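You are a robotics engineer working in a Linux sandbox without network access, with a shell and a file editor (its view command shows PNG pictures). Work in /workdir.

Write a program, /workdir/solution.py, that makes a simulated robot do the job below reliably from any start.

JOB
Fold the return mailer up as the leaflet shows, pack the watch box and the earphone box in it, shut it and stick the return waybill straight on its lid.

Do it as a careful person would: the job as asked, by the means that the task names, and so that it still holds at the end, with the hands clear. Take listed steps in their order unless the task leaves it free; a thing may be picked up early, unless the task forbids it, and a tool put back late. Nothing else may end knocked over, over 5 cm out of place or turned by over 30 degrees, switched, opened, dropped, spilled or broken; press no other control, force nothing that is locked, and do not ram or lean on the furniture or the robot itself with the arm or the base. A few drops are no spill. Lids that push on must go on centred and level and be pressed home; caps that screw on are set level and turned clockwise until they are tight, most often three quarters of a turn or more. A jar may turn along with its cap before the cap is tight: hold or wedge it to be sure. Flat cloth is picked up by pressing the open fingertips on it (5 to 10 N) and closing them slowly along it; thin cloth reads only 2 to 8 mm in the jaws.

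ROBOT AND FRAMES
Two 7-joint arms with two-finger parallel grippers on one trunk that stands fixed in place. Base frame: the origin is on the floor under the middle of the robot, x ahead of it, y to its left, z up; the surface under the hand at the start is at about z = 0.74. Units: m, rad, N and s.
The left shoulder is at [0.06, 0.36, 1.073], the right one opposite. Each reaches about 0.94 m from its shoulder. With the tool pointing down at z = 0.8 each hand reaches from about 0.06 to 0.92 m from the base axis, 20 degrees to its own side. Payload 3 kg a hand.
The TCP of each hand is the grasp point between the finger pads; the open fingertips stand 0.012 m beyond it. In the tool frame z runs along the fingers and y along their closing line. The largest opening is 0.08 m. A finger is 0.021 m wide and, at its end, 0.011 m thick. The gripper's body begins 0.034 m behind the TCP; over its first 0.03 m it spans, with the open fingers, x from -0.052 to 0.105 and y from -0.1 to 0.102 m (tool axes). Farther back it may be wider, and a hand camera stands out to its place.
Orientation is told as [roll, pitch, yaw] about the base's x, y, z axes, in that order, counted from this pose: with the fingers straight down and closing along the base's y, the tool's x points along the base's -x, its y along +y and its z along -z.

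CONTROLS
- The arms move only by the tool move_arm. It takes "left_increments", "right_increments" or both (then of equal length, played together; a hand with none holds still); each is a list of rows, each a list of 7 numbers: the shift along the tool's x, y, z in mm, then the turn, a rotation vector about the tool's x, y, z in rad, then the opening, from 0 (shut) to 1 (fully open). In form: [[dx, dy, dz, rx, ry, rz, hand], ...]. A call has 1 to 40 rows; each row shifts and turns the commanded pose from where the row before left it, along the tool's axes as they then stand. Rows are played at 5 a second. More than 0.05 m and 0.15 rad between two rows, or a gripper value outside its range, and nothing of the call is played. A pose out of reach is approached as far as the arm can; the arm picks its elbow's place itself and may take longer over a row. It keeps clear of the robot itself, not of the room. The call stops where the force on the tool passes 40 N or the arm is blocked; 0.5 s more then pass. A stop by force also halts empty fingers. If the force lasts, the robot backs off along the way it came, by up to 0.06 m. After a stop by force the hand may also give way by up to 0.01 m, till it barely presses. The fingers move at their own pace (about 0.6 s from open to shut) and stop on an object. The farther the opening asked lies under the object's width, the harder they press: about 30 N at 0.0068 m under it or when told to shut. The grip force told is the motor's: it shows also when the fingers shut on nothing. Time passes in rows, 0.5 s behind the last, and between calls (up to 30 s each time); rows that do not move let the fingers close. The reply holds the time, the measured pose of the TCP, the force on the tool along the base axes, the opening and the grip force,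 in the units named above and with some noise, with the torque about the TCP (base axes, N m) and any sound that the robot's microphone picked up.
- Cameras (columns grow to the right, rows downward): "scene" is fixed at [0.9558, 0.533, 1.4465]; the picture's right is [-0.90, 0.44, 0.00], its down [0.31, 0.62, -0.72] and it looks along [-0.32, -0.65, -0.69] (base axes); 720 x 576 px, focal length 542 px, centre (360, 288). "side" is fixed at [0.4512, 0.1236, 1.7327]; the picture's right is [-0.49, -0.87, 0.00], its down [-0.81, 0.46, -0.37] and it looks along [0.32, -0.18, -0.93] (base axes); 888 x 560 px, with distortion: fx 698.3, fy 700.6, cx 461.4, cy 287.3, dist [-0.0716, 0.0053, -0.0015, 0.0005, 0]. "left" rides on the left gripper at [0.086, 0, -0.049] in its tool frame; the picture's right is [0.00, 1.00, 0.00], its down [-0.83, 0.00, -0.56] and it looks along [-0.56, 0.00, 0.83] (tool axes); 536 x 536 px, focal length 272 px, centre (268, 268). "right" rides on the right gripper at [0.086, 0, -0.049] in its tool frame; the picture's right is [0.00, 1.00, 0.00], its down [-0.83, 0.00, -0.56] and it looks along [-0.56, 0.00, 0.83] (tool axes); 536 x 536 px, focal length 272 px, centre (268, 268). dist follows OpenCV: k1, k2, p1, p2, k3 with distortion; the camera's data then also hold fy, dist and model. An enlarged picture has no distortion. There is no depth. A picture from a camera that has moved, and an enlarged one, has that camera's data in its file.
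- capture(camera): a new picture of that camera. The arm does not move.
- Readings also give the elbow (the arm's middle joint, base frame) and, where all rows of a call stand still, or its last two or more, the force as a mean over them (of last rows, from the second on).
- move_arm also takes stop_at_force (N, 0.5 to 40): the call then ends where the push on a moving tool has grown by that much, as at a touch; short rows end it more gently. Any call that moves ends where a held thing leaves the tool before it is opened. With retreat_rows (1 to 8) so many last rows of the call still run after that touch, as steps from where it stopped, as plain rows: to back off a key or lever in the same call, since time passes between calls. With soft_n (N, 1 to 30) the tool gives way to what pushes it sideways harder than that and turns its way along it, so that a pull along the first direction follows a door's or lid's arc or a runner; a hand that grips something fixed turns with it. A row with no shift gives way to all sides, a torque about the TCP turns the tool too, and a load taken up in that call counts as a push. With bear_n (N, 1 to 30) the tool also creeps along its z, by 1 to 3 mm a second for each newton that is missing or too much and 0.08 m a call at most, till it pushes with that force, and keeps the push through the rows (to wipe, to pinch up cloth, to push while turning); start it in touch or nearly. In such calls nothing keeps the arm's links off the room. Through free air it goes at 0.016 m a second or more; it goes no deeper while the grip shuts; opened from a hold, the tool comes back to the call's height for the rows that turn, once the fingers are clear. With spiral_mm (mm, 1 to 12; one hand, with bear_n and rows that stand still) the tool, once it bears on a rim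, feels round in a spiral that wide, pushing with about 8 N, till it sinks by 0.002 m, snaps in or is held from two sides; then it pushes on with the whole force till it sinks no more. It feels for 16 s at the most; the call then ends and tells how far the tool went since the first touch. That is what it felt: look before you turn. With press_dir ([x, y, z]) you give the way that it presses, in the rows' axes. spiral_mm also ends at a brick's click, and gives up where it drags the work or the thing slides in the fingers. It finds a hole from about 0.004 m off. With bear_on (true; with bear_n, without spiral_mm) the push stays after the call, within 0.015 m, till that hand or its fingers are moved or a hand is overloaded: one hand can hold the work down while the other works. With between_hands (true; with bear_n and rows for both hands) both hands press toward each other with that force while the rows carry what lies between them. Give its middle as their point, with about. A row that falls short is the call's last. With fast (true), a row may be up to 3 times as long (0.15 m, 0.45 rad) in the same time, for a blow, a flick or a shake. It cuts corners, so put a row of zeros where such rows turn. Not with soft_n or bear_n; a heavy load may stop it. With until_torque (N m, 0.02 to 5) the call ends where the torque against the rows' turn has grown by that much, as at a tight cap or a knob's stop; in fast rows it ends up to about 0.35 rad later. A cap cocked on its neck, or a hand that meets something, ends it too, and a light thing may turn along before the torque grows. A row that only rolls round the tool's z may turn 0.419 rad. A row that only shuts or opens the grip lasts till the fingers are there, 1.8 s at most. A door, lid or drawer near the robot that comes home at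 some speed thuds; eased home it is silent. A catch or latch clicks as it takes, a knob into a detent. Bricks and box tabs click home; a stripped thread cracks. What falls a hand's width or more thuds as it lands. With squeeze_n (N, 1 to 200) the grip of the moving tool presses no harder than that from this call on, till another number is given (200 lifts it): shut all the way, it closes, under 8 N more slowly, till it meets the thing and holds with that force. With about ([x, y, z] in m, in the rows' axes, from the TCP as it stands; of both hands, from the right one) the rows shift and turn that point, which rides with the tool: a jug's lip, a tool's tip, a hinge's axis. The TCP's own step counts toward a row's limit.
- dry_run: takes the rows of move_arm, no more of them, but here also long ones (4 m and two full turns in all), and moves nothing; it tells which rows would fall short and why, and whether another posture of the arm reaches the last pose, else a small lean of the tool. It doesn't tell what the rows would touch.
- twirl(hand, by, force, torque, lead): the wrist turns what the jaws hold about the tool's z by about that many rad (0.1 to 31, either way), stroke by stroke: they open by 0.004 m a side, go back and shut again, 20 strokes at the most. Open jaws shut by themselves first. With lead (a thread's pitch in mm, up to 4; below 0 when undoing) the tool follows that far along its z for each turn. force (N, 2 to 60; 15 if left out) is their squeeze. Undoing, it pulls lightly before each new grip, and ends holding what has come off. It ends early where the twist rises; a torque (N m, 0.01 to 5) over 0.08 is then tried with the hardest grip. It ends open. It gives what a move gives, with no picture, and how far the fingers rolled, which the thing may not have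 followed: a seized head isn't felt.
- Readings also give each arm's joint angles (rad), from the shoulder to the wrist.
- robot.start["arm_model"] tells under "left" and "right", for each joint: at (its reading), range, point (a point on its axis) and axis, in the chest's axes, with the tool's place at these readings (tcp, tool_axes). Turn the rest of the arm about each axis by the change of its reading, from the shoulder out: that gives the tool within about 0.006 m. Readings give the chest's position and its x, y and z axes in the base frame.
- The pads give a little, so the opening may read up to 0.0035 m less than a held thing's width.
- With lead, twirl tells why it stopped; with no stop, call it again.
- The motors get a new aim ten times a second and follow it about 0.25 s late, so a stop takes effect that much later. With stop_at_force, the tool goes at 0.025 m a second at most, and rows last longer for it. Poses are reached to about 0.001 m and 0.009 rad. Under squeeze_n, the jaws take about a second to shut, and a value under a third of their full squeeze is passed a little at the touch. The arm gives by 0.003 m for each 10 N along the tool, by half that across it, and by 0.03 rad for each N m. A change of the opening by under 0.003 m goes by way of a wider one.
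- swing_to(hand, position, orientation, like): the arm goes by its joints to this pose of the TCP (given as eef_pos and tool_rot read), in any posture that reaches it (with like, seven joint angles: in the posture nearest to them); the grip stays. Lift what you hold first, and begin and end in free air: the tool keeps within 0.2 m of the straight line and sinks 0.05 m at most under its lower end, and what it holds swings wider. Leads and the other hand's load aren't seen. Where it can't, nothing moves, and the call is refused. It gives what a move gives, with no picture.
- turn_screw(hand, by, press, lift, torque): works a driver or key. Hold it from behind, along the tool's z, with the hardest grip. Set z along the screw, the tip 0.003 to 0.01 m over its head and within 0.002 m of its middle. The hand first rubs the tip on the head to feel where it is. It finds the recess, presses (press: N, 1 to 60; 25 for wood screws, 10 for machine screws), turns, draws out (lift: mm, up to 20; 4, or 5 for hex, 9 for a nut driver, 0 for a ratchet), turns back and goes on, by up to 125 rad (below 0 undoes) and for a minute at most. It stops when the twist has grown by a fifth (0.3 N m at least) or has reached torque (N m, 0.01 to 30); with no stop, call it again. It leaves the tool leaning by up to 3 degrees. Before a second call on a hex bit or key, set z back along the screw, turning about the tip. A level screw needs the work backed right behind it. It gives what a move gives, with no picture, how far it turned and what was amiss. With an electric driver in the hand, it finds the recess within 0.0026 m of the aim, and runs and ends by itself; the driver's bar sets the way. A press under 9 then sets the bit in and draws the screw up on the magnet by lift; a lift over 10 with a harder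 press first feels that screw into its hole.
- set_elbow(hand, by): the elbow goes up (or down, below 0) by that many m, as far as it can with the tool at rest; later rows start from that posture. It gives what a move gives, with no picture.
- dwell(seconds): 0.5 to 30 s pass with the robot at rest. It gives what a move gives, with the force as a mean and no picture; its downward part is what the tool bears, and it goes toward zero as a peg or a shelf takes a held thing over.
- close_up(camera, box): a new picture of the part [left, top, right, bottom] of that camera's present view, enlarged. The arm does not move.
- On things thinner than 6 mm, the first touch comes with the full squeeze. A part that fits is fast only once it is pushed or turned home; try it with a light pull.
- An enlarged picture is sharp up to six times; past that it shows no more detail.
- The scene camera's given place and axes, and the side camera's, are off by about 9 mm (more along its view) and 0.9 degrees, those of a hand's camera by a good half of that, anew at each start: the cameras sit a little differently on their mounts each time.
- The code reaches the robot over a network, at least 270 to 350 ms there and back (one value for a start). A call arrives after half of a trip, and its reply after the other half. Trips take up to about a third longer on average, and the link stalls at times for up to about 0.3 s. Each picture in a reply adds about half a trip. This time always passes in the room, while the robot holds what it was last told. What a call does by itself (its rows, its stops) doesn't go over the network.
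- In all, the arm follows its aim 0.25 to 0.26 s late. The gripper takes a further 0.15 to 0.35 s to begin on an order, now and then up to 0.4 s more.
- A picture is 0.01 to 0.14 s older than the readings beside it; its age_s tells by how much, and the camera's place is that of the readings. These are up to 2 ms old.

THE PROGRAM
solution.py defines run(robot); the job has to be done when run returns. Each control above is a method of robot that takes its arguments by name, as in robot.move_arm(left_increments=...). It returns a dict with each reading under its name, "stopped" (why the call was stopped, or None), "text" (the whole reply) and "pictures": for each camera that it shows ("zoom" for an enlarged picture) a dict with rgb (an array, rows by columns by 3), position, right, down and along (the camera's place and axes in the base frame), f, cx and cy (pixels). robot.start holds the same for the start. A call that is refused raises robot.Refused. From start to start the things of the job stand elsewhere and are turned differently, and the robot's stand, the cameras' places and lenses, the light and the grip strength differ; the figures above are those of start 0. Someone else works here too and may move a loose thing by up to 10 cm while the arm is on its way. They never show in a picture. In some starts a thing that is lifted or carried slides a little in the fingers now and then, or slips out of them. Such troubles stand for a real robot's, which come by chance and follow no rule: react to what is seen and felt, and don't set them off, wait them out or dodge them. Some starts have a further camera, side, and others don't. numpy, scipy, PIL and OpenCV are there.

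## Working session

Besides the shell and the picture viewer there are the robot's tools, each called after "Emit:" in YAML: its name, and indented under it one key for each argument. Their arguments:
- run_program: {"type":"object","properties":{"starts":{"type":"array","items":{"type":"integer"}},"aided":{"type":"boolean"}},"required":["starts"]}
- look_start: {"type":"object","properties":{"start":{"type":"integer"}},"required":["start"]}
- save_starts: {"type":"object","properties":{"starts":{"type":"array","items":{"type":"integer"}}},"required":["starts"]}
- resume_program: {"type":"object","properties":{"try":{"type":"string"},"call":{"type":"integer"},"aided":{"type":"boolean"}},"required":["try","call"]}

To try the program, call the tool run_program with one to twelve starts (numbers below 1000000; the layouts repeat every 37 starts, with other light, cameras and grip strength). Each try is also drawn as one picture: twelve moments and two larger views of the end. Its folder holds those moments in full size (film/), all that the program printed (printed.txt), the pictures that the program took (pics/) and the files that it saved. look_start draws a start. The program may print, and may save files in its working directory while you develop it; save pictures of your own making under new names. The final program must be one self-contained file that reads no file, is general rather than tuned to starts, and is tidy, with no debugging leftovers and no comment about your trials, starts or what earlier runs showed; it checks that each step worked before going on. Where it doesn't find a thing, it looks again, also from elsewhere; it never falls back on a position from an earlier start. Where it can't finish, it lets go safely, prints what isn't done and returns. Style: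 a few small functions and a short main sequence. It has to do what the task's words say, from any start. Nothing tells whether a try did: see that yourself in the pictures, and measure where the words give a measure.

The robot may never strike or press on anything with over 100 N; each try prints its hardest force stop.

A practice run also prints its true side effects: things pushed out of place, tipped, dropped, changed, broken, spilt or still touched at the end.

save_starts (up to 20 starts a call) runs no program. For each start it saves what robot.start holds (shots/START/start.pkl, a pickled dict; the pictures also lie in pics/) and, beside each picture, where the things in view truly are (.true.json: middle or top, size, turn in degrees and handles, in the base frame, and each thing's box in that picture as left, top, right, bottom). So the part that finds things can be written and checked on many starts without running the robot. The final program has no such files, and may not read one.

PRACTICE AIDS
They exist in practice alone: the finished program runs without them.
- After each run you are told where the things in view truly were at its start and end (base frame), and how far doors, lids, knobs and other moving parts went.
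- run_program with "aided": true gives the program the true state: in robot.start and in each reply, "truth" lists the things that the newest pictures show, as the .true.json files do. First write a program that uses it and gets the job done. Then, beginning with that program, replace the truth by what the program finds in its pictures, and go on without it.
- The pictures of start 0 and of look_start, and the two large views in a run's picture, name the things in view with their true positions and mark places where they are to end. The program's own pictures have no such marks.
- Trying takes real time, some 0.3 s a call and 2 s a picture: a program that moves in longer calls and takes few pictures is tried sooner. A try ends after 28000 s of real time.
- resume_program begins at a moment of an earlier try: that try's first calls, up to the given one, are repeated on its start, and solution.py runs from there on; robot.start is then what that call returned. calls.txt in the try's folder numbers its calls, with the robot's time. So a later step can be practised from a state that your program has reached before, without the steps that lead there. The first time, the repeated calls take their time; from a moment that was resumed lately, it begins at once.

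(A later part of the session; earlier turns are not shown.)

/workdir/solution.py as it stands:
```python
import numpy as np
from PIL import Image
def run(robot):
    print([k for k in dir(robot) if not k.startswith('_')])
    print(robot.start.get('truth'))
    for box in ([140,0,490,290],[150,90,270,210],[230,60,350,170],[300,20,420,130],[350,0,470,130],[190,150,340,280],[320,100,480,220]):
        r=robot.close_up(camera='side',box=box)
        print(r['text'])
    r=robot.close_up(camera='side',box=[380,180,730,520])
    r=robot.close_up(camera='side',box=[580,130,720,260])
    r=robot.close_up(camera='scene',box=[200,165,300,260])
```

View /tmp/leaf.png

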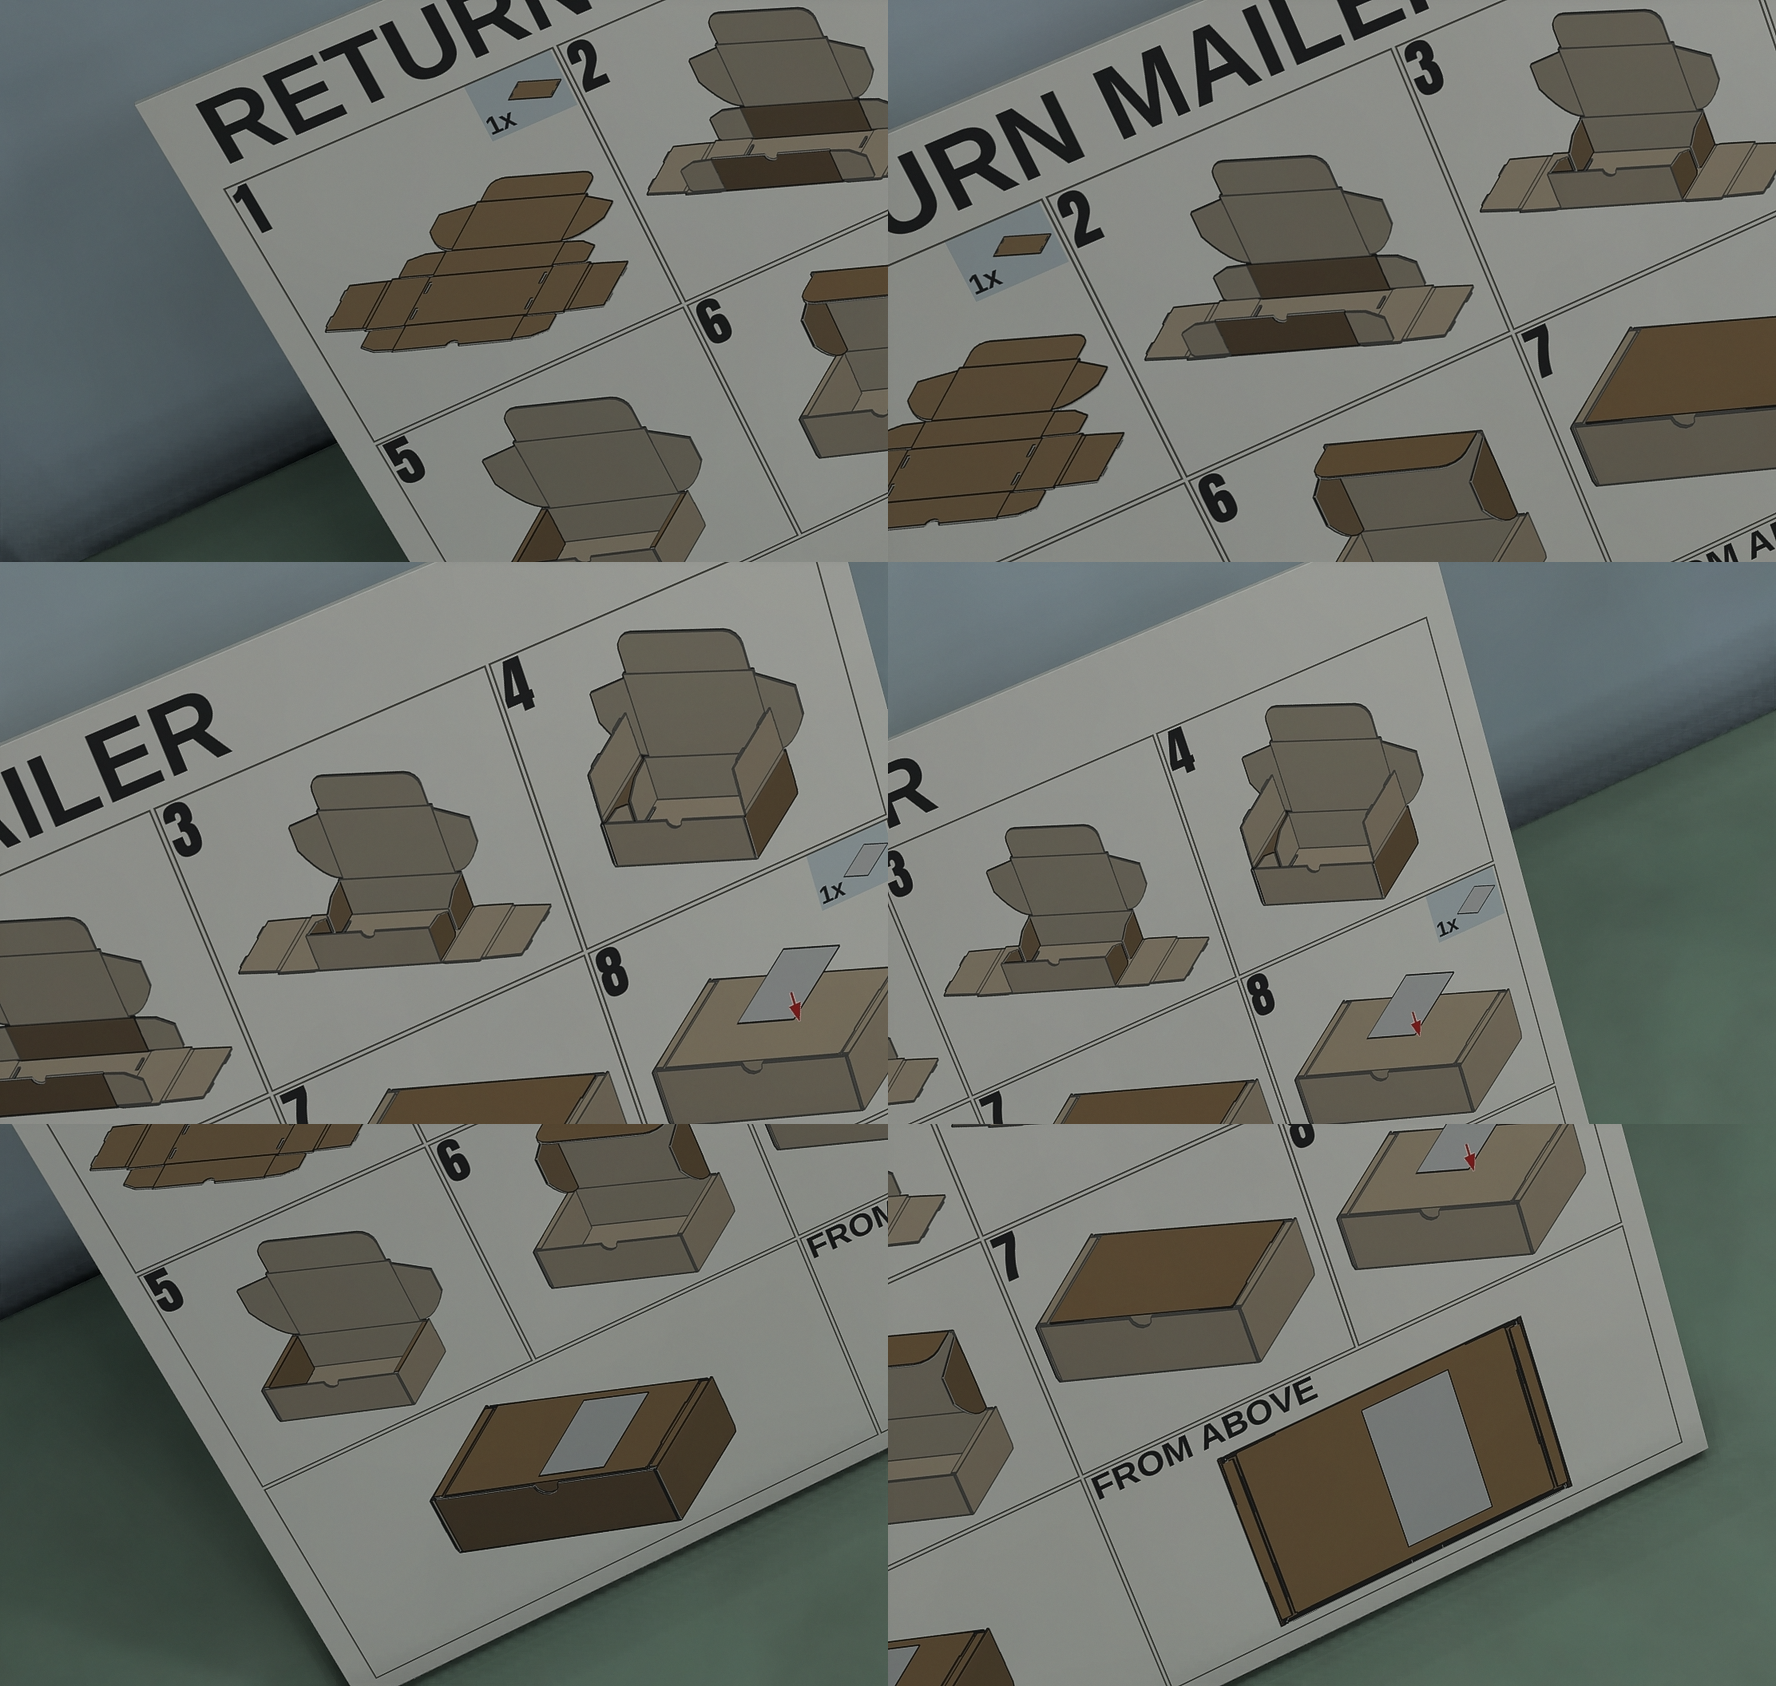

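View /workdir/runs/004_start0/pics/008_zoom.png

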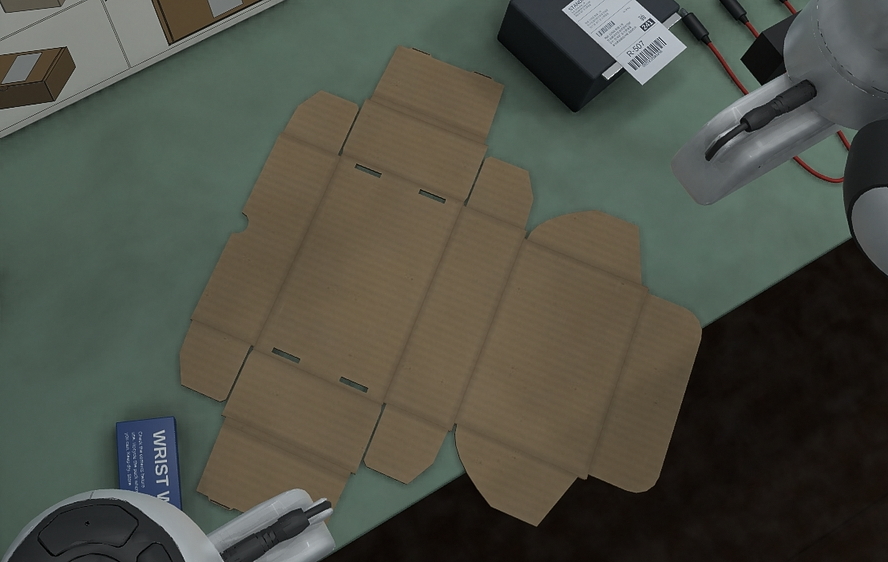

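View /workdir/runs/004_start0/pics/010_zoom.png

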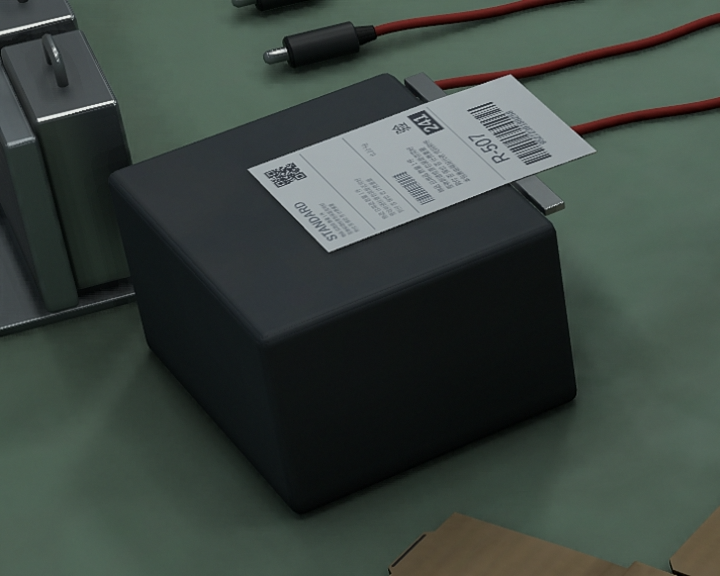

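```bash
cd /workdir; mkdir -p dev; cat > dev/lib.py <<'E'
import numpy as np
import cv2
from scipy.spatial.transform import Rotation as Rot
np.set_printoptions(precision=1, suppress=True, linewidth=200)
R0 = np.diag([-1.0, 1.0, -1.0])
def unit(v):
    v = np.asarray(v, float); return v / np.linalg.norm(v)
def rot(axis, deg):
    return Rot.from_rotvec(unit(axis) * np.radians(deg)).as_matrix()
def rz(deg): return rot([0, 0, 1], deg)
def tool(z, x):
    z = unit(z); x = unit(np.asarray(x, float) - z * np.dot(x, z))
    return np.column_stack([x, np.cross(z, x), z])
class Bot:
    def __init__(s, robot):
        s.robot = robot; s.last = robot.start; s.cmd = {}; s.grip = {}; s.truth = {}
        for h in ('left', 'right'):
            s.cmd[h] = s.pose(h); s.grip[h] = min(1, max(0, s.last[h + '_grip_width'] / 0.08))
        s.note(robot.start)
    def note(s, r):
        for t in r.get('truth') or []:
            t['t'] = r.get('time'); s.truth[t['name'].replace('return mailer ', '')] = t
    def pose(s, h):
        return np.array(s.last[h + '_eef_pos']) * 1000, Rot.from_euler('xyz', s.last[h + '_tool_rot']).as_matrix() @ R0
    def force(s, h): return np.array(s.last[h + '_contact_force'])
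    def rows(s, h, way, step, turn):
        (p, R), g, out = s.cmd[h], s.grip[h], []
        for w in way:
            q = p if w[0] is None else np.asarray(w[0], float); Q = R if w[1] is None else w[1]
            if len(w) > 2 and w[2] is not None: g = w[2]
            v = Rot.from_matrix(R.T @ Q).as_rotvec()
            n = w[3] if len(w) > 3 else max(1, int(np.ceil(max(np.linalg.norm(q - p) / step, np.linalg.norm(v) / turn))))
            d = (q - p) / n
            for _ in range(n):
                out.append([*(R.T @ d), *(v / n), g]); R = R @ Rot.from_rotvec(v / n).as_matrix()
            p, R = q, Q
        return out, (p, R), g
    def move(s, left=None, right=None, step=40, turn=0.14, **kw):
        plan = {h: s.rows(h, w, step, turn) for h, w in (('left', left), ('right', right)) if w}
        n = max(len(v[0]) for v in plan.values())
        for h, (rows, end, g) in plan.items():
            rows += [[0] * 6 + [g]] * (n - len(rows)); s.cmd[h] = end; s.grip[h] = g
        for i in range(0, n, 40):
            s.last = s.robot.move_arm(**{h + '_increments': [[float(x) for x in r] for r in v[0][i:i + 40]] for h, v in plan.items()}, **kw)
            s.note(s.last)
            if s.last['stopped']:
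                print('STOP', s.last['stopped'])
                for h in plan: s.cmd[h] = s.pose(h)
                break
        return s.last
E
cat > dev/e1.py <<'E'
def run(robot):
    b=Bot(robot)
    r=b.move(left=[([500,200,950],rot([1,0,0],-30)@R0,0)], right=[([500,-200,950],rot([0,1,0],-40)@rz(30)@R0,0.5)])
    print(r['text']); print(r.keys(), list(r.get('pictures',{})), len(r.get('truth',[])))
    for h in ('left','right'):
        p,R=b.pose(h); print(h,p-b.cmd[h][0], np.degrees(Rot.from_matrix(R.T@b.cmd[h][1]).as_rotvec()))
    r=robot.dry_run(left_increments=[[0,0,900,0,0,0,1]]); print(r['text'], r.keys())
    r=robot.capture(camera='scene'); print(r['text'], r.keys(), [t['name'] for t in r.get('truth',[])])
    b.move(left=[([500,120,900],R0,1)], right=[([500,-120,900],R0,1)])
    for k in range(6):
        r=b.move(left=[([500,115-k*5,900],R0,1)], right=[([500,-115+k*5,900],R0,1)])
        print(k,b.pose('left')[0],b.pose('right')[0],b.force('left'), r['text'].split('time')[0], r['text'].split('chest axes')[-1][60:])
        if r['stopped']: break
E
cat dev/lib.py dev/e1.py > solution.py
```

```text
(no output)
```

Emit:
run_program:
  starts: [17]
  aided: true

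```text
start 17: the program ran to its end; ended at 12 s after 10 calls; force stops 0; side effects: none; picture: runs/005_start17/film.png
truly, at the start (base frame, m): return mailer middle [0.496, -0.049, 0.741], turned -85.0 degrees; watch box middle [0.57, 0.255, 0.749], turned -16.0 degrees; return mailer inside top [0.5, -0.049, 0.743], turned -85.0 degrees; earphone box middle [0.752, 0.164, 0.749], turned -120.0 degrees; return waybill middle [0.515, -0.358, 0.815], turned -88.0 degrees; return mailer left back ear middle [0.576, 0.086, 0.741], turned to 0.0 degrees (shut 90.0, open 0.0); return mailer left lid wing middle [0.67, 0.083, 0.741], turned to 0.0 degrees (shut 90.0, open 0.0); return mailer left inner wall middle [0.477, 0.154, 0.741], turned to 0.0 degrees (shut 90.0, open 0.0); return mailer left wall top middle [0.48, 0.12, 0.741], turned to 0.0 degrees (shut 90.0, open 0.0); return mailer left outer wall middle [0.484, 0.086, 0.741], turned to 0.0 degrees (shut 90.0, open 0.0); label feeder middle [0.547, -0.357, 0.777], turned -88.0 degrees; return mailer right inner wall middle [0.514, -0.252, 0.741], turned to 0.0 degrees (shut 90.0, open 0.0); return mailer right wall top middle [0.511, -0.218, 0.741], turned to 0.0 degrees (shut 90.0, open 0.0); return mailer lid middle [0.68, -0.032, 0.741], turned to -0.0 degrees (shut 90.0, open 0.0); return mailer right outer wall middle [0.508, -0.183, 0.741], turned to 0.0 degrees (shut 90.0, open 0.0); return mailer back wall middle [0.589, -0.04, 0.741], turned to -0.0 degrees (shut 90.0, open 0.0)
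truly, at the end (base frame, m): return mailer middle [0.496, -0.049, 0.741], turned -85.0 degrees; watch box middle [0.57, 0.255, 0.749], turned -16.0 degrees; return mailer inside top [0.5, -0.049, 0.743], turned -85.0 degrees; earphone box middle [0.752, 0.164, 0.749], turned -120.0 degrees; return waybill middle [0.515, -0.358, 0.815], turned -88.0 degrees; return mailer left outer wall middle [0.484, 0.086, 0.741], turned to 0.0 degrees (shut 90.0, open 0.0); return mailer left wall top middle [0.48, 0.12, 0.741], turned to 0.0 degrees (shut 90.0, open 0.0); return mailer left inner wall middle [0.477, 0.154, 0.741], turned to 0.0 degrees (shut 90.0, open 0.0); return mailer left back ear middle [0.576, 0.086, 0.741], turned to 0.0 degrees (shut 90.0, open 0.0); return mailer right outer wall middle [0.508, -0.183, 0.741], turned to 0.0 degrees (shut 90.0, open 0.0); return mailer back wall middle [0.589, -0.04, 0.741], turned to -0.0 degrees (shut 90.0, open 0.0); return mailer front wall middle [0.403, -0.057, 0.741], turned to 0.0 degrees (shut 90.0, open 0.0); return mailer right back ear middle [0.599, -0.167, 0.741], turned to 0.0 degrees (shut 90.0, open 0.0); return mailer right wall top middle [0.511, -0.218, 0.741], turned to 0.0 degrees (shut 90.0, open 0.0); return mailer left front ear middle [0.393, 0.07, 0.741], turned to -0.0 degrees (shut 90.0, open 0.0); return mailer right front ear middle [0.416, -0.184, 0.741], turned to -0.0 degrees (shut 90.0, open 0.0)
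truly, parts that move: return mailer left back ear turns from 90 (shut) to 0 (open) degrees: 0 at the start, 0 to 0 on the way, 0 at the end; return mailer left lid wing turns from 90 (shut) to 0 (open) degrees: 0 at the start, 0 to 0 on the way, 0 at the end; return mailer left inner wall turns from 90 (shut) to 0 (open) degrees: 0 at the start, 0 to 0 on the way, 0 at the end; return mailer left wall top turns from 90 (shut) to 0 (open) degrees: 0 at the start, 0 to 0 on the way, 0 at the end; return mailer left outer wall turns from 90 (shut) to 0 (open) degrees: 0 at the start, 0 to 0 on the way, 0 at the end; return mailer right inner wall turns from 90 (shut) to 0 (open) degrees: 0 at the start, 0 to 0 on the way, 0 at the end; return mailer right wall top turns from 90 (shut) to 0 (open) degrees: 0 at the start, 0 to 0 on the way, 0 at the end; return mailer lid turns from 90 (shut) to 0 (open) degrees: -0 at the start, -0 to -0 on the way, -0 at the end
ol_rot: [-0.522, -0.004, 0.0]
left_contact_force: [-0.3, 0.5, 0.7]
left_torque: [-0.01, 0.01, -0.03]
left_grip_width: 0.0001
left_gripper_force: 29.5
left_joint angles: [0.091, -0.058, 0.147, 2.517, 0.827, 0.73, -0.41]
left_elbow: [0.121, 0.3448, 1.3903]
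right_eef_pos: [0.4995, -0.2006, 0.9519]
right_tool_rot: [-0.398, -0.591, 0.646]
right_contact_force: [0.5, 0.0, 0.1]
right_torque: [-0.01, 0.02, -0.02]
right_grip_width: 0.04
right_gripper_force: 0.1
right_joint angles: [-0.497, -0.124, 0.73, 2.581, -1.892, 0.087, 1.599]
right_elbow: [0.1064, -0.3243, 1.3938]
left joints allow a turn about the tool's z of: [3.142, -2.443]
right joints allow a turn about the tool's z of: [0.524, -6.283]
chest position: [-0.0, -0.0, 1.073]
chest axes: [[1.0, 0.0, 0.0], [0.0, 1.0, -0.0001], [0.0, 0.0001, 1.0]]
dict_keys(['stopped', 'text', 'time', 'left_eef_pos', 'left_tool_rot', 'left_contact_force', 'left_torque', 'left_grip_width', 'left_gripper_force', 'left_joint angles', 'left_elbow', 'right_eef_pos', 'right_tool_rot', 'right_contact_force', 'right_torque', 'right_grip_width', 'right_gripper_force', 'right_joint angles', 'right_elbow', "left joints allow a turn about the tool's z of", "right joints allow a turn about the tool's z of", 'chest position', 'chest axes', 'truth', 'pictures']) [] 16
left [ 1.4 -0.3  0.2] [ 0.1  0.2 -0.1]
right [-0.5 -0.6  1.9] [-0.  0. -0.]
left hand would fall short: row 1 (row 1: joint 2 at its end (1 is at the shoulder); short by 0.299 m and 0.0 rad; no clear posture reaches the last pose from here) dict_keys(['stopped', 'text', 'left hand would fall short', 'truth', 'pictures'])
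taken dict_keys(['stopped', 'text', 'taken', 'truth', 'pictures']) ['return mailer', 'watch box', 'return mailer inside', 'earphone box', 'return waybill', 'return mailer right outer wall', 'return mailer right wall top', 'return mailer left inner wall', 'return mailer right inner wall', 'return mailer left wall top', 'return mailer right front ear', 'return mailer right back ear', 'return mailer left outer wall', 'label feeder', 'return mailer left back ear', 'return mailer left front ear']
0 [500.2 116.1 899.8] [ 499.4 -116.4  900.3] [0.3 0.1 0.1]  
1 [499.7 110.6 899.5] [ 499.4 -110.2  900.3] [-0.4  0.4  0.4]  
2 [500.8 108.8 899.3] [ 500.2 -109.2  899.9] [ 0.   8.7 -0.7]  
3 [502.  106.4 898.7] [ 501.7 -107.6  899.5] [-0.2 19.4  0.1]  
4 [503.2 105.1 897.8] [ 503. -106.  898.] [ 0.1 27.8 -0.3]  
5 [504.2 104.4 897.5] [ 504.6 -103.4  897.7] [ 0.4 35.8 -1.5]
```

View /workdir/runs/005_start17/film.png

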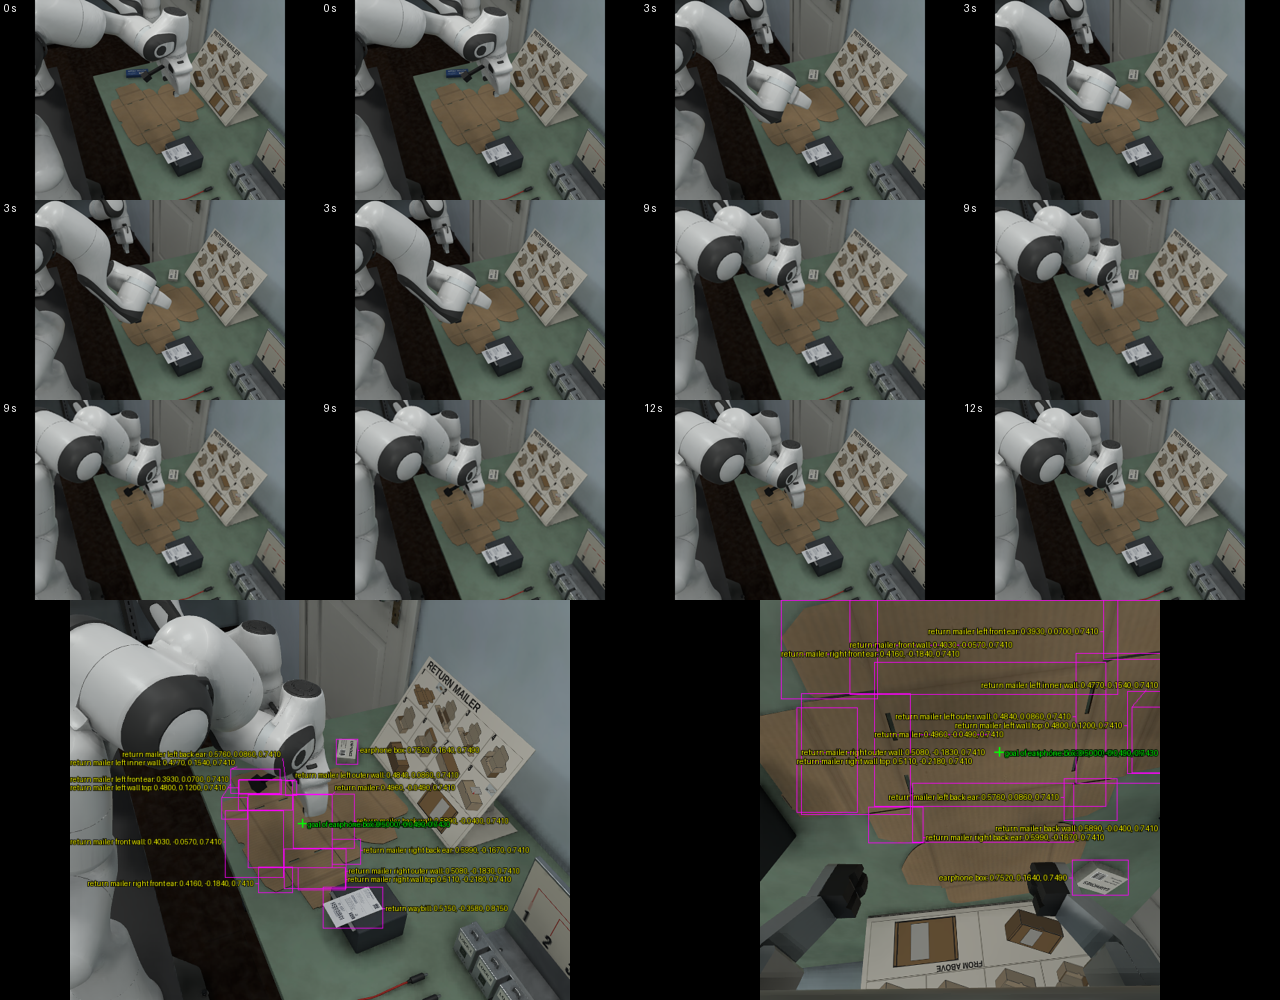

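```bash
cd /workdir; cat > dev/e2.py <<'E'
def proj(pic,P):
    d=np.asarray(P)/1000-pic['position']; z=d@pic['along']
    return np.array([pic['cx']+pic['f']*(d@pic['right'])/z, pic['cy']+pic['f']*(d@pic['down'])/z])
def run(robot):
    b=Bot(robot)
    # left camera looks along -y at the right hand
    Rl=tool([-0.0,-0.83,-0.56],[0,-0.56,0.83])
    Rl=tool([0,-0.83,-0.56],[0,0.56,-0.83]) if False else Rl
    b.move(left=[([500,300,1000],rz(90)@R0,1)], right=[([500,-200,950],R0,0.5)])
    b.move(left=[([500,250,900],Rl,1)])
    for yaw in (0,90,-60):
        b.move(right=[([500,-200,950],rz(yaw)@R0,0.5)])
        b.move(right=[(None,None,0.5,3)])
        pic=robot.capture(camera='left')['pictures']['left']
        print(b.last['right_joint angles'],b.last['left_joint angles'],b.pose('right')[0], pic['position'],pic['along'])
        u=proj(pic,[500,-200,1000]); 
        robot.close_up(camera='left',box=[int(u[0]-70),int(u[1]-70),int(u[0]+70),int(u[1]+70)])
        u=proj(pic,[500,-200,960]); 
        robot.close_up(camera='left',box=[int(u[0]-40),int(u[1]-40),int(u[0]+40),int(u[1]+40)])
E
sed -i 's/rz(90)@R0,1)\], right/rz(-90)@R0,1)], right/; s/Rl=tool(\[-0.0,-0.83,-0.56\],\[0,-0.56,0.83\])/Rl=tool([0,-0.56,-0.83],[0,0.83,-0.56]); Rl=rot([1,0,0],0)@Rl/' dev/e2.py
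python3 - <<'E'
import re
s=open('/workdir/dev/e2.py').read()
s=re.sub(r"    Rl=tool\(\[0,-0.56.*\n.*\n","    Rl=rot([1,0,0],-50)@rz(-90)@R0\n",s)
open('/workdir/dev/e2.py','w').write(s)
E
cat dev/lib.py dev/e2.py > solution.py; tail -18 solution.py
```

```text
def proj(pic,P):
    d=np.asarray(P)/1000-pic['position']; z=d@pic['along']
    return np.array([pic['cx']+pic['f']*(d@pic['right'])/z, pic['cy']+pic['f']*(d@pic['down'])/z])
def run(robot):
    b=Bot(robot)
    # left camera looks along -y at the right hand
    Rl=rot([1,0,0],-50)@rz(-90)@R0
    b.move(left=[([500,300,1000],rz(-90)@R0,1)], right=[([500,-200,950],R0,0.5)])
    b.move(left=[([500,250,900],Rl,1)])
    for yaw in (0,90,-60):
        b.move(right=[([500,-200,950],rz(yaw)@R0,0.5)])
        b.move(right=[(None,None,0.5,3)])
        pic=robot.capture(camera='left')['pictures']['left']
        print(b.last['right_joint angles'],b.last['left_joint angles'],b.pose('right')[0], pic['position'],pic['along'])
        u=proj(pic,[500,-200,1000]); 
        robot.close_up(camera='left',box=[int(u[0]-70),int(u[1]-70),int(u[0]+70),int(u[1]+70)])
        u=proj(pic,[500,-200,960]); 
        robot.close_up(camera='left',box=[int(u[0]-40),int(u[1]-40),int(u[0]+40),int(u[1]+40)])
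```

Emit:
run_program:
  starts: [17]

```text
start 17: the program ran to its end; ended at 24 s after 17 calls; force stops 0; side effects: none; picture: runs/006_start17/film.png
truly, at the start (base frame, m): return mailer middle [0.496, -0.049, 0.741], turned -85.0 degrees; watch box middle [0.57, 0.255, 0.749], turned -16.0 degrees; return mailer inside top [0.5, -0.049, 0.743], turned -85.0 degrees; earphone box middle [0.752, 0.164, 0.749], turned -120.0 degrees; return waybill middle [0.515, -0.358, 0.815], turned -88.0 degrees; return mailer left back ear middle [0.576, 0.086, 0.741], turned to 0.0 degrees (shut 90.0, open 0.0); return mailer left lid wing middle [0.67, 0.083, 0.741], turned to 0.0 degrees (shut 90.0, open 0.0); return mailer left inner wall middle [0.477, 0.154, 0.741], turned to 0.0 degrees (shut 90.0, open 0.0); return mailer left wall top middle [0.48, 0.12, 0.741], turned to 0.0 degrees (shut 90.0, open 0.0); return mailer left outer wall middle [0.484, 0.086, 0.741], turned to 0.0 degrees (shut 90.0, open 0.0); label feeder middle [0.547, -0.357, 0.777], turned -88.0 degrees; return mailer right inner wall middle [0.514, -0.252, 0.741], turned to 0.0 degrees (shut 90.0, open 0.0); return mailer right wall top middle [0.511, -0.218, 0.741], turned to 0.0 degrees (shut 90.0, open 0.0); return mailer lid middle [0.68, -0.032, 0.741], turned to -0.0 degrees (shut 90.0, open 0.0); return mailer right outer wall middle [0.508, -0.183, 0.741], turned to 0.0 degrees (shut 90.0, open 0.0); return mailer back wall middle [0.589, -0.04, 0.741], turned to -0.0 degrees (shut 90.0, open 0.0)
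truly, at the end (base frame, m): return mailer middle [0.496, -0.049, 0.741], turned -85.0 degrees; watch box middle [0.57, 0.255, 0.749], turned -16.0 degrees; return mailer inside top [0.5, -0.049, 0.743], turned -85.0 degrees; earphone box middle [0.752, 0.164, 0.749], turned -120.0 degrees; return waybill middle [0.515, -0.358, 0.815], turned -88.0 degrees; return mailer left inner wall middle [0.477, 0.154, 0.741], turned to 0.0 degrees (shut 90.0, open 0.0); return mailer left wall top middle [0.48, 0.12, 0.741], turned to 0.0 degrees (shut 90.0, open 0.0); return mailer right outer wall middle [0.508, -0.183, 0.741], turned to 0.0 degrees (shut 90.0, open 0.0); return mailer right wall top middle [0.511, -0.218, 0.741], turned to 0.0 degrees (shut 90.0, open 0.0); return mailer right inner wall middle [0.514, -0.252, 0.741], turned to 0.0 degrees (shut 90.0, open 0.0); return mailer right front ear middle [0.416, -0.184, 0.741], turned to -0.0 degrees (shut 90.0, open 0.0); return mailer left outer wall middle [0.484, 0.086, 0.741], turned to 0.0 degrees (shut 90.0, open 0.0); return mailer right back ear middle [0.599, -0.167, 0.741], turned to 0.0 degrees (shut 90.0, open 0.0); label feeder middle [0.547, -0.357, 0.777], turned -88.0 degrees; return mailer left back ear middle [0.576, 0.086, 0.741], turned to 0.0 degrees (shut 90.0, open 0.0); return mailer left front ear middle [0.393, 0.07, 0.741], turned to -0.0 degrees (shut 90.0, open 0.0)
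truly, parts that move: return mailer left back ear turns from 90 (shut) to 0 (open) degrees: 0 at the start, 0 to 0 on the way, 0 at the end; return mailer left lid wing turns from 90 (shut) to 0 (open) degrees: 0 at the start, 0 to 0 on the way, 0 at the end; return mailer left inner wall turns from 90 (shut) to 0 (open) degrees: 0 at the start, 0 to 0 on the way, 0 at the end; return mailer left wall top turns from 90 (shut) to 0 (open) degrees: 0 at the start, 0 to 0 on the way, 0 at the end; return mailer left outer wall turns from 90 (shut) to 0 (open) degrees: 0 at the start, 0 to 0 on the way, 0 at the end; return mailer right inner wall turns from 90 (shut) to 0 (open) degrees: 0 at the start, 0 to 0 on the way, 0 at the end; return mailer right wall top turns from 90 (shut) to 0 (open) degrees: 0 at the start, 0 to 0 on the way, 0 at the end; return mailer lid turns from 90 (shut) to 0 (open) degrees: -0 at the start, -0 to -0 on the way, -0 at the end
[0.197, -0.058, 0.154, 2.478, 0.014, 0.719, 0.34] [0.155, 0.131, -0.168, 2.484, 1.178, 1.005, -2.505] [ 499.1 -199.6  951.3] [0.5 0.3 0.9] [-0.  -1.  -0.1]
[0.241, -0.052, 0.108, 2.477, 0.01, 0.719, -1.227] [0.155, 0.131, -0.168, 2.484, 1.178, 1.005, -2.505] [ 499.6 -200.2  950. ] [0.5 0.3 0.9] [-0.  -1.  -0.1]
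[0.159, -0.052, 0.192, 2.478, 0.012, 0.716, 1.384] [0.155, 0.131, -0.168, 2.484, 1.178, 1.005, -2.505] [ 499.3 -200.   949.2] [0.5 0.3 0.9] [-0.  -1.  -0.1]
```

```bash
cd /workdir; ls runs/006_start17/pics/*.png; cat > dev/mont.py <<'E'
import sys
from PIL import Image, ImageDraw
def mont(files,cols,w,out='/tmp/m.png'):
    ims=[Image.open(f).convert('RGB') for f in files]
    h=max(int(i.size[1]*w/i.size[0]) for i in ims)
    W=Image.new('RGB',(cols*w,h*((len(ims)+cols-1)//cols)))
    for k,(i,f) in enumerate(zip(ims,files)):
        i=i.resize((w,int(i.size[1]*w/i.size[0])),Image.LANCZOS); ImageDraw.Draw(i).text((3,3),f.split('/')[-1],fill='yellow')
        W.paste(i,(k%cols*w,k//cols*h))
    W.save(out)
if __name__=='__main__': mont(sys.argv[3:],int(sys.argv[1]),int(sys.argv[2]))
E
python3 dev/mont.py 3 536 $(ls runs/006_start17/pics/*.png | grep -v 000_ | head -6)
```

```text
runs/006_start17/pics/000_left.png
runs/006_start17/pics/000_right.png
runs/006_start17/pics/000_scene.png
runs/006_start17/pics/000_side.png
runs/006_start17/pics/006_left.png
runs/006_start17/pics/007_zoom.png
runs/006_start17/pics/008_zoom.png
runs/006_start17/pics/012_left.png
runs/006_start17/pics/013_zoom.png
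runs/006_start17/pics/014_zoom.png
runs/006_start17/pics/018_left.png
runs/006_start17/pics/019_zoom.png
runs/006_start17/pics/020_zoom.png
```

View /tmp/m.png

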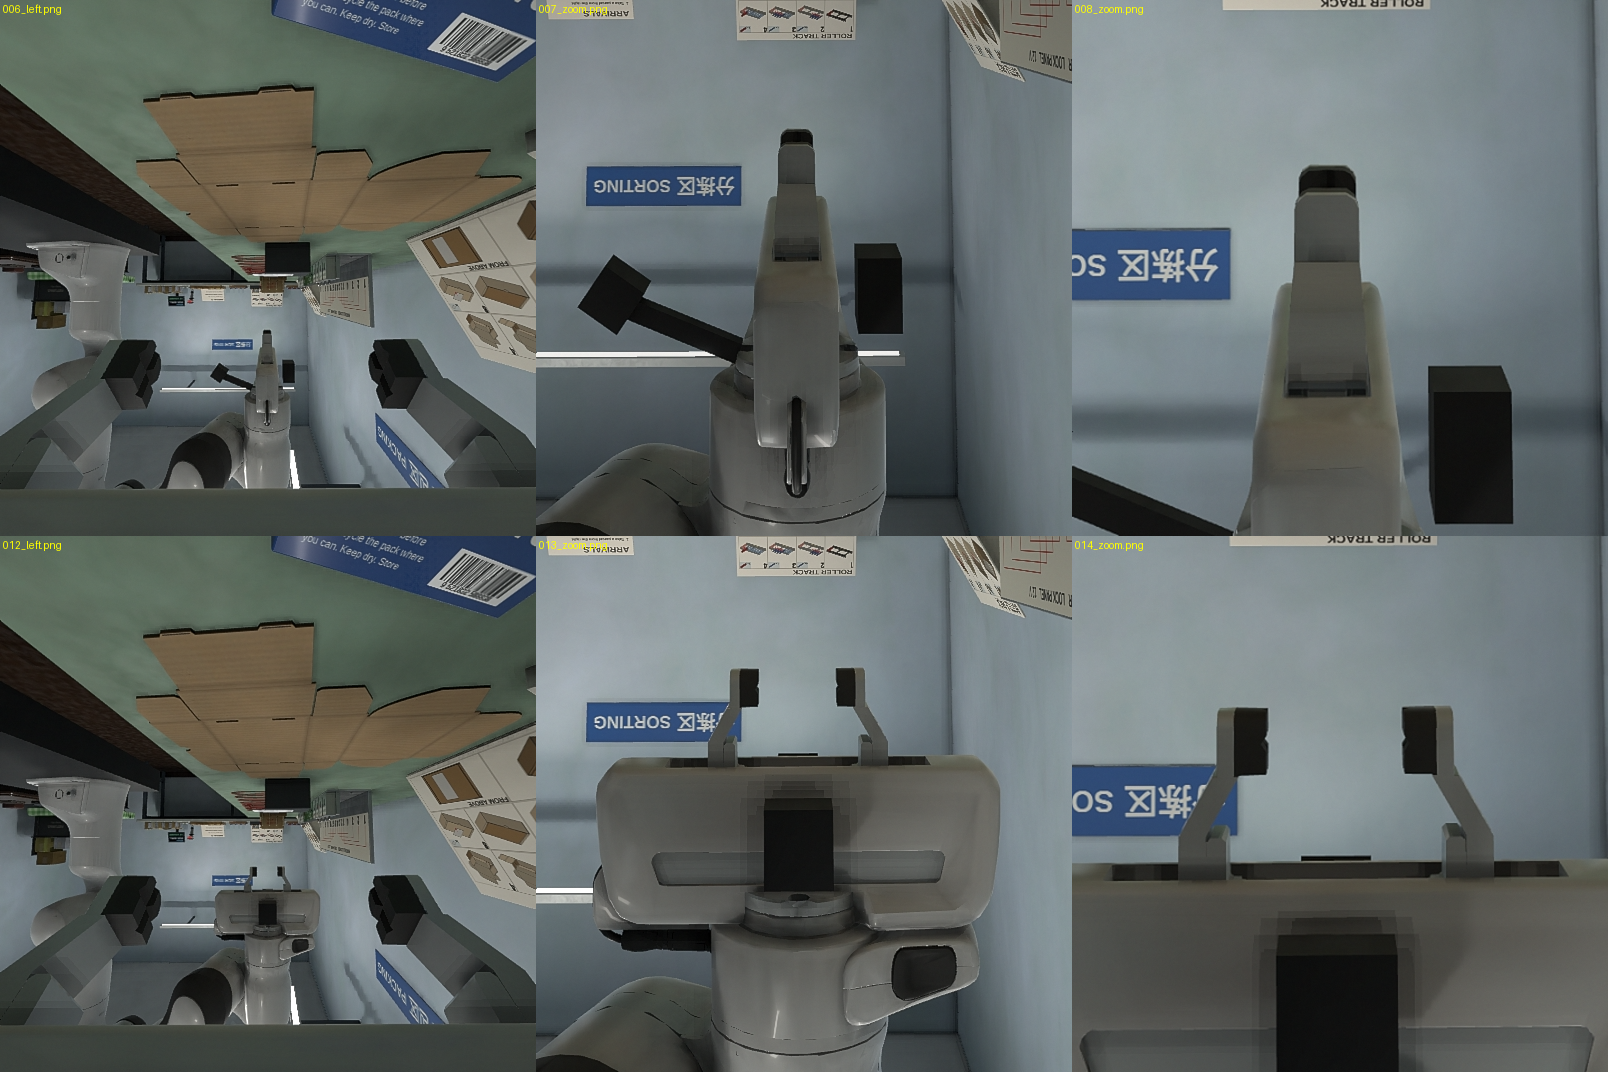

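```bash
cd /workdir; cat > dev/x.py <<'E'
def proj(pic,P):
    d=np.asarray(P)/1000-pic['position']; z=d@pic['along']
    return np.array([pic['cx']+pic['f']*(d@pic['right'])/z, pic['cy']+pic['f']*(d@pic['down'])/z])
class Fr:
    def __init__(s,o,yaw): s.o=np.array([o[0],o[1],740.]); s.yaw=yaw; s.R=rz(yaw)
    def p(s,*v): return s.o+s.R@np.array(v if len(v)==3 else v[0],float)
    def inv(s,P): return s.R.T@(np.asarray(P)-s.o)
    def tip(s,t,Rm,g=None,off=(0,0,12),n=None):
        R=s.R@Rm; w=(s.p(t)-R@np.array(off,float),R,g)
        return w if n is None else w+(n,)
def true_frame(b):
    t=b.truth['return mailer']; return Fr(np.array(t['centre'])*1000,t['yaw'])
def H(cam,lean=0,side=0):
    """tool in mailer axes: camera toward azimuth cam, body leaning away from the camera by lean, toward tool +y by side"""
    R=rz(cam+180)@R0
    return R@rot([0,1,0],lean)@rot([1,0,0],side)
def ang(b,*names):
    now=b.last.get('time')
    return ' '.join(f"{n.replace('left ','L').replace('right ','R').replace(' wall','')}={t['now']:.0f}" for n,t in sorted(b.truth.items()) if 'now' in t and t['t']==now and (abs(t['now'])>0.5) and (not names or any(k in n for k in names)))
def show(b,M,tag=''):
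    t=b.truth['return mailer']
    print(tag,'|',ang(b),'| M',M.inv(np.array(t['centre'])*1000),t['yaw'],t['tilt'],'| FL',M.R.T@b.force('left'),'FR',M.R.T@b.force('right'), b.last.get('sound',''))
def zoom(b,cam,P,r=60):
    pic=b.robot.start['pictures'][cam]; u=proj(pic,P); h,w=pic['rgb'].shape[:2]
    rr=r*h/w
    u=np.clip(u,[r,rr],[w-r,h-rr])
    b.robot.close_up(camera=cam,box=[int(u[0]-r),int(u[1]-rr),int(u[0]+r),int(u[1]+rr)])
E
cat > dev/e3.py <<'E'
def run(robot):
    b=Bot(robot); M=true_frame(b)
    RL=H(0,25); RR=H(-90+0,0)   # left: camera to the right; right: fingers close along x_m
    RR=H(0,0)  # camera to the right, closing along y_m
    print(RL,RR)
    b.move(left=[M.tip((-120,20,120),RL,0)], right=[M.tip((60,-142,120),RR,0)])
    b.move(left=[M.tip((-120,20,16),RL)], right=[M.tip((60,-142,12),RR)])
    r=b.move(right=[M.tip((60,-142,-5),RR)],step=2,stop_at_force=3); print(M.inv(b.pose('right')[0]), b.force('right'))
    z=M.inv(b.pose('right')[0])[2]-12
    r=b.move(left=[(None,None,None,6)],bear_n=15,bear_on=True,press_dir=list(b.cmd['left'][1].T@[0,0,-1])); print(M.inv(b.pose('left')[0]), b.force('left'))
    b.move(right=[M.tip((60,-142,z+0.7),RR),(None,None,None,2)]); show(b,M,'down'); print(M.inv(b.pose('right')[0]))
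    b.move(right=[M.tip((60,-130,z+0.7),RR)],step=1,stop_at_force=4); show(b,M,'edge'); print(M.inv(b.pose('right')[0]))
    zoom(b,'scene',M.p(60,-124,10),50)
    y=M.inv(b.pose('right')[0])[1]+0.8
    L=-61.5-(y+11)
    for a in (3,6,10,15,20,30,40,50,60,70,80,90):
        c,s=np.cos(np.radians(a)),np.sin(np.radians(a))
        b.move(right=[M.tip((60,-61.5-L*c-11,z+0.7+L*s),RR),(None,None,None,2)],step=3); show(b,M,a)
        if a in (10,40): zoom(b,'scene',M.p(60,-124,10),50)
    b.move(right=[M.tip((60,-160,100),RR),(None,None,None,5)]); show(b,M,'off')
E
cat dev/lib.py dev/x.py dev/e3.py > solution.py
```

```text
(no output)
```

Emit:
run_program:
  starts: [17]
  aided: true

```text
start 17: the program ran to its end; ended at 41 s after 22 calls; force stops 0; side effects: return box left side is still touched; picture: runs/007_start17/film.png
truly, at the start (base frame, m): return mailer middle [0.496, -0.049, 0.741], turned -85.0 degrees; watch box middle [0.57, 0.255, 0.749], turned -16.0 degrees; return mailer inside top [0.5, -0.049, 0.743], turned -85.0 degrees; earphone box middle [0.752, 0.164, 0.749], turned -120.0 degrees; return waybill middle [0.515, -0.358, 0.815], turned -88.0 degrees; return mailer left back ear middle [0.576, 0.086, 0.741], turned to 0.0 degrees (shut 90.0, open 0.0); return mailer left lid wing middle [0.67, 0.083, 0.741], turned to 0.0 degrees (shut 90.0, open 0.0); return mailer left inner wall middle [0.477, 0.154, 0.741], turned to 0.0 degrees (shut 90.0, open 0.0); return mailer left wall top middle [0.48, 0.12, 0.741], turned to 0.0 degrees (shut 90.0, open 0.0); return mailer left outer wall middle [0.484, 0.086, 0.741], turned to 0.0 degrees (shut 90.0, open 0.0); label feeder middle [0.547, -0.357, 0.777],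 turned -88.0 degrees; return mailer right inner wall middle [0.514, -0.252, 0.741], turned to 0.0 degrees (shut 90.0, open 0.0); return mailer right wall top middle [0.511, -0.218, 0.741], turned to 0.0 degrees (shut 90.0, open 0.0); return mailer lid middle [0.68, -0.032, 0.741], turned to -0.0 degrees (shut 90.0, open 0.0); return mailer right outer wall middle [0.508, -0.183, 0.741], turned to 0.0 degrees (shut 90.0, open 0.0); return mailer back wall middle [0.589, -0.04, 0.741], turned to -0.0 degrees (shut 90.0, open 0.0)
truly, at the end (base frame, m): return mailer middle [0.497, -0.049, 0.741], turned -85.0 degrees; watch box middle [0.57, 0.255, 0.749], turned -16.0 degrees; return mailer inside top [0.501, -0.049, 0.743], turned -85.0 degrees; earphone box middle [0.752, 0.164, 0.749], turned -120.0 degrees; return waybill middle [0.515, -0.358, 0.815], turned -88.0 degrees; return mailer left outer wall middle [0.484, 0.085, 0.741], turned to -0.0 degrees (shut 90.0, open 0.0); return mailer left wall top middle [0.481, 0.12, 0.741], turned to 0.3 degrees (shut 90.0, open 0.0); return mailer left back ear middle [0.576, 0.086, 0.742], turned to 0.4 degrees (shut 90.0, open 0.0); return mailer left inner wall middle [0.478, 0.154, 0.742], turned to -0.0 degrees (shut 90.0, open 0.0); return mailer left front ear middle [0.393, 0.069, 0.742], turned to 0.3 degrees (shut 90.0, open 0.0); return mailer front wall middle [0.404, -0.058, 0.742], turned to 0.9 degrees (shut 90.0, open 0.0); return mailer right front ear middle [0.417, -0.184, 0.742], turned to -0.0 degrees (shut 90.0, open 0.0); return mailer back wall middle [0.589, -0.04, 0.741], turned to 0.0 degrees (shut 90.0, open 0.0); return mailer left lid wing middle [0.671, 0.083, 0.742], turned to 0.3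 degrees (shut 90.0, open 0.0); return mailer lid middle [0.68, -0.032, 0.742], turned to -0.0 degrees (shut 90.0, open 0.0); return mailer right outer wall middle [0.509, -0.183, 0.742], turned to -0.0 degrees (shut 90.0, open 0.0)
truly, parts that move: return mailer left back ear turns from 90 (shut) to 0 (open) degrees: 0 at the start, 0 to 0.4 on the way, 0.4 at the end; return mailer left lid wing turns from 90 (shut) to 0 (open) degrees: 0 at the start, 0 to 0.3 on the way, 0.3 at the end; return mailer left inner wall turns from 90 (shut) to 0 (open) degrees: 0 at the start, 0 to 0 on the way, -0 at the end; return mailer left wall top turns from 90 (shut) to 0 (open) degrees: 0 at the start, 0 to 0.3 on the way, 0.3 at the end; return mailer left outer wall turns from 90 (shut) to 0 (open) degrees: 0 at the start, 0 to 0.4 on the way, -0 at the end; return mailer right inner wall turns from 90 (shut) to 0 (open) degrees: 0 at the start, 0 to 0 on the way, 0 at the end; return mailer right wall top turns from 90 (shut) to 0 (open) degrees: 0 at the start, 0 to 0 on the way, -0 at the end; return mailer lid turns from 90 (shut) to 0 (open) degrees: -0 at the start, -0 to -0 on the way, -0 at the end
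[[ 0.9 -0.   0.4]
 [-0.  -1.  -0. ]
 [ 0.4  0.  -0.9]] [[ 1. -0.  0.]
 [-0. -1.  0.]
 [ 0.  0. -1.]]
STOP stopped in row 8 (right hand): the force on the tool changed by as much as was asked; the commanded pose now lies on the row's line, as far along as the tool got
[  60.8 -142.1   12. ] [-0.4 -0.3  0.5]
[-126.4   19.2   17.8] [-3.   0.6 15.5]
down |  | M [0. 0. 1.] -85.0 0 | FL [-1.  -3.5 15.2] FR [-0.5  0.5 -0.3] 
[  59.3 -143.2   12.2]
STOP stopped in row 12 (right hand): the force on the tool changed by as much as was asked; the commanded pose now lies on the row's line, as far along as the tool got
edge |  | M [0. 0. 1.] -85.0 0 | FL [-1.5 -4.6 15.5] FR [0.  0.  0.7] 
[  59.3 -134.7   13.1]
3 | front=1 | M [0. 0. 2.] -85.0 0 | FL [-1.1 -4.1 15.3] FR [-0.2 -0.6  0.6] 
6 | front=1 | M [0. 0. 1.] -85.0 0 | FL [-0.3 -4.3 14.8] FR [-0.5 -0.1  0. ] 
10 | front=1 | M [0. 0. 1.] -85.0 0 | FL [-0.9 -3.3 15.4] FR [-0.4 -0.1  0.8] 
15 | front=1 | M [0. 0. 1.] -85.0 0 | FL [-1.3 -3.6 15.7] FR [-0.8 -0.6 -0.2] 
20 | front=1 | M [0. 0. 1.] -85.0 0 | FL [-1.7 -3.2 15.3] FR [ 0.4 -0.9  0.6] 
30 | front=1 | M [0. 0. 1.] -85.0 0 | FL [-1.2 -2.7 15.9] FR [-0.4 -0.1  0.1] 
40 | front=1 | M [0. 0. 1.] -85.0 0 | FL [ 0. -3. 16.] FR [-0.4  0.  -0.1] 
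50 | front=1 | M [0. 0. 1.] -85.0 0 | FL [ 0.2 -3.9 16. ] FR [ 0.6 -0.5 -0.9] 
60 | front=1 | M [0. 0. 1.] -85.0 0 | FL [-0.5 -2.8 16.1] FR [-0.4  0.2 -0.3] 
70 | front=1 | M [0.1 1.  1. ] -85.0 0 | FL [-0.6 -2.9 15.4] FR [ 0.2  0.1 -0.7] 
80 | front=1 | M [0.1 1.  1. ] -85.0 0 | FL [-0.4 -2.5 14.9] FR [ 0.3 -0.2 -0.6] 
90 | front=1 | M [0.1 1.  1. ] -85.0 0 | FL [ 0.2 -3.7 14.9] FR [ 0.1  0.6 -0.9] 
off | front=1 | M [0.1 1.  1. ] -85.0 0 | FL [-0.3 -1.9 14.4] FR [ 0.2 -0.7 -0.8]
```

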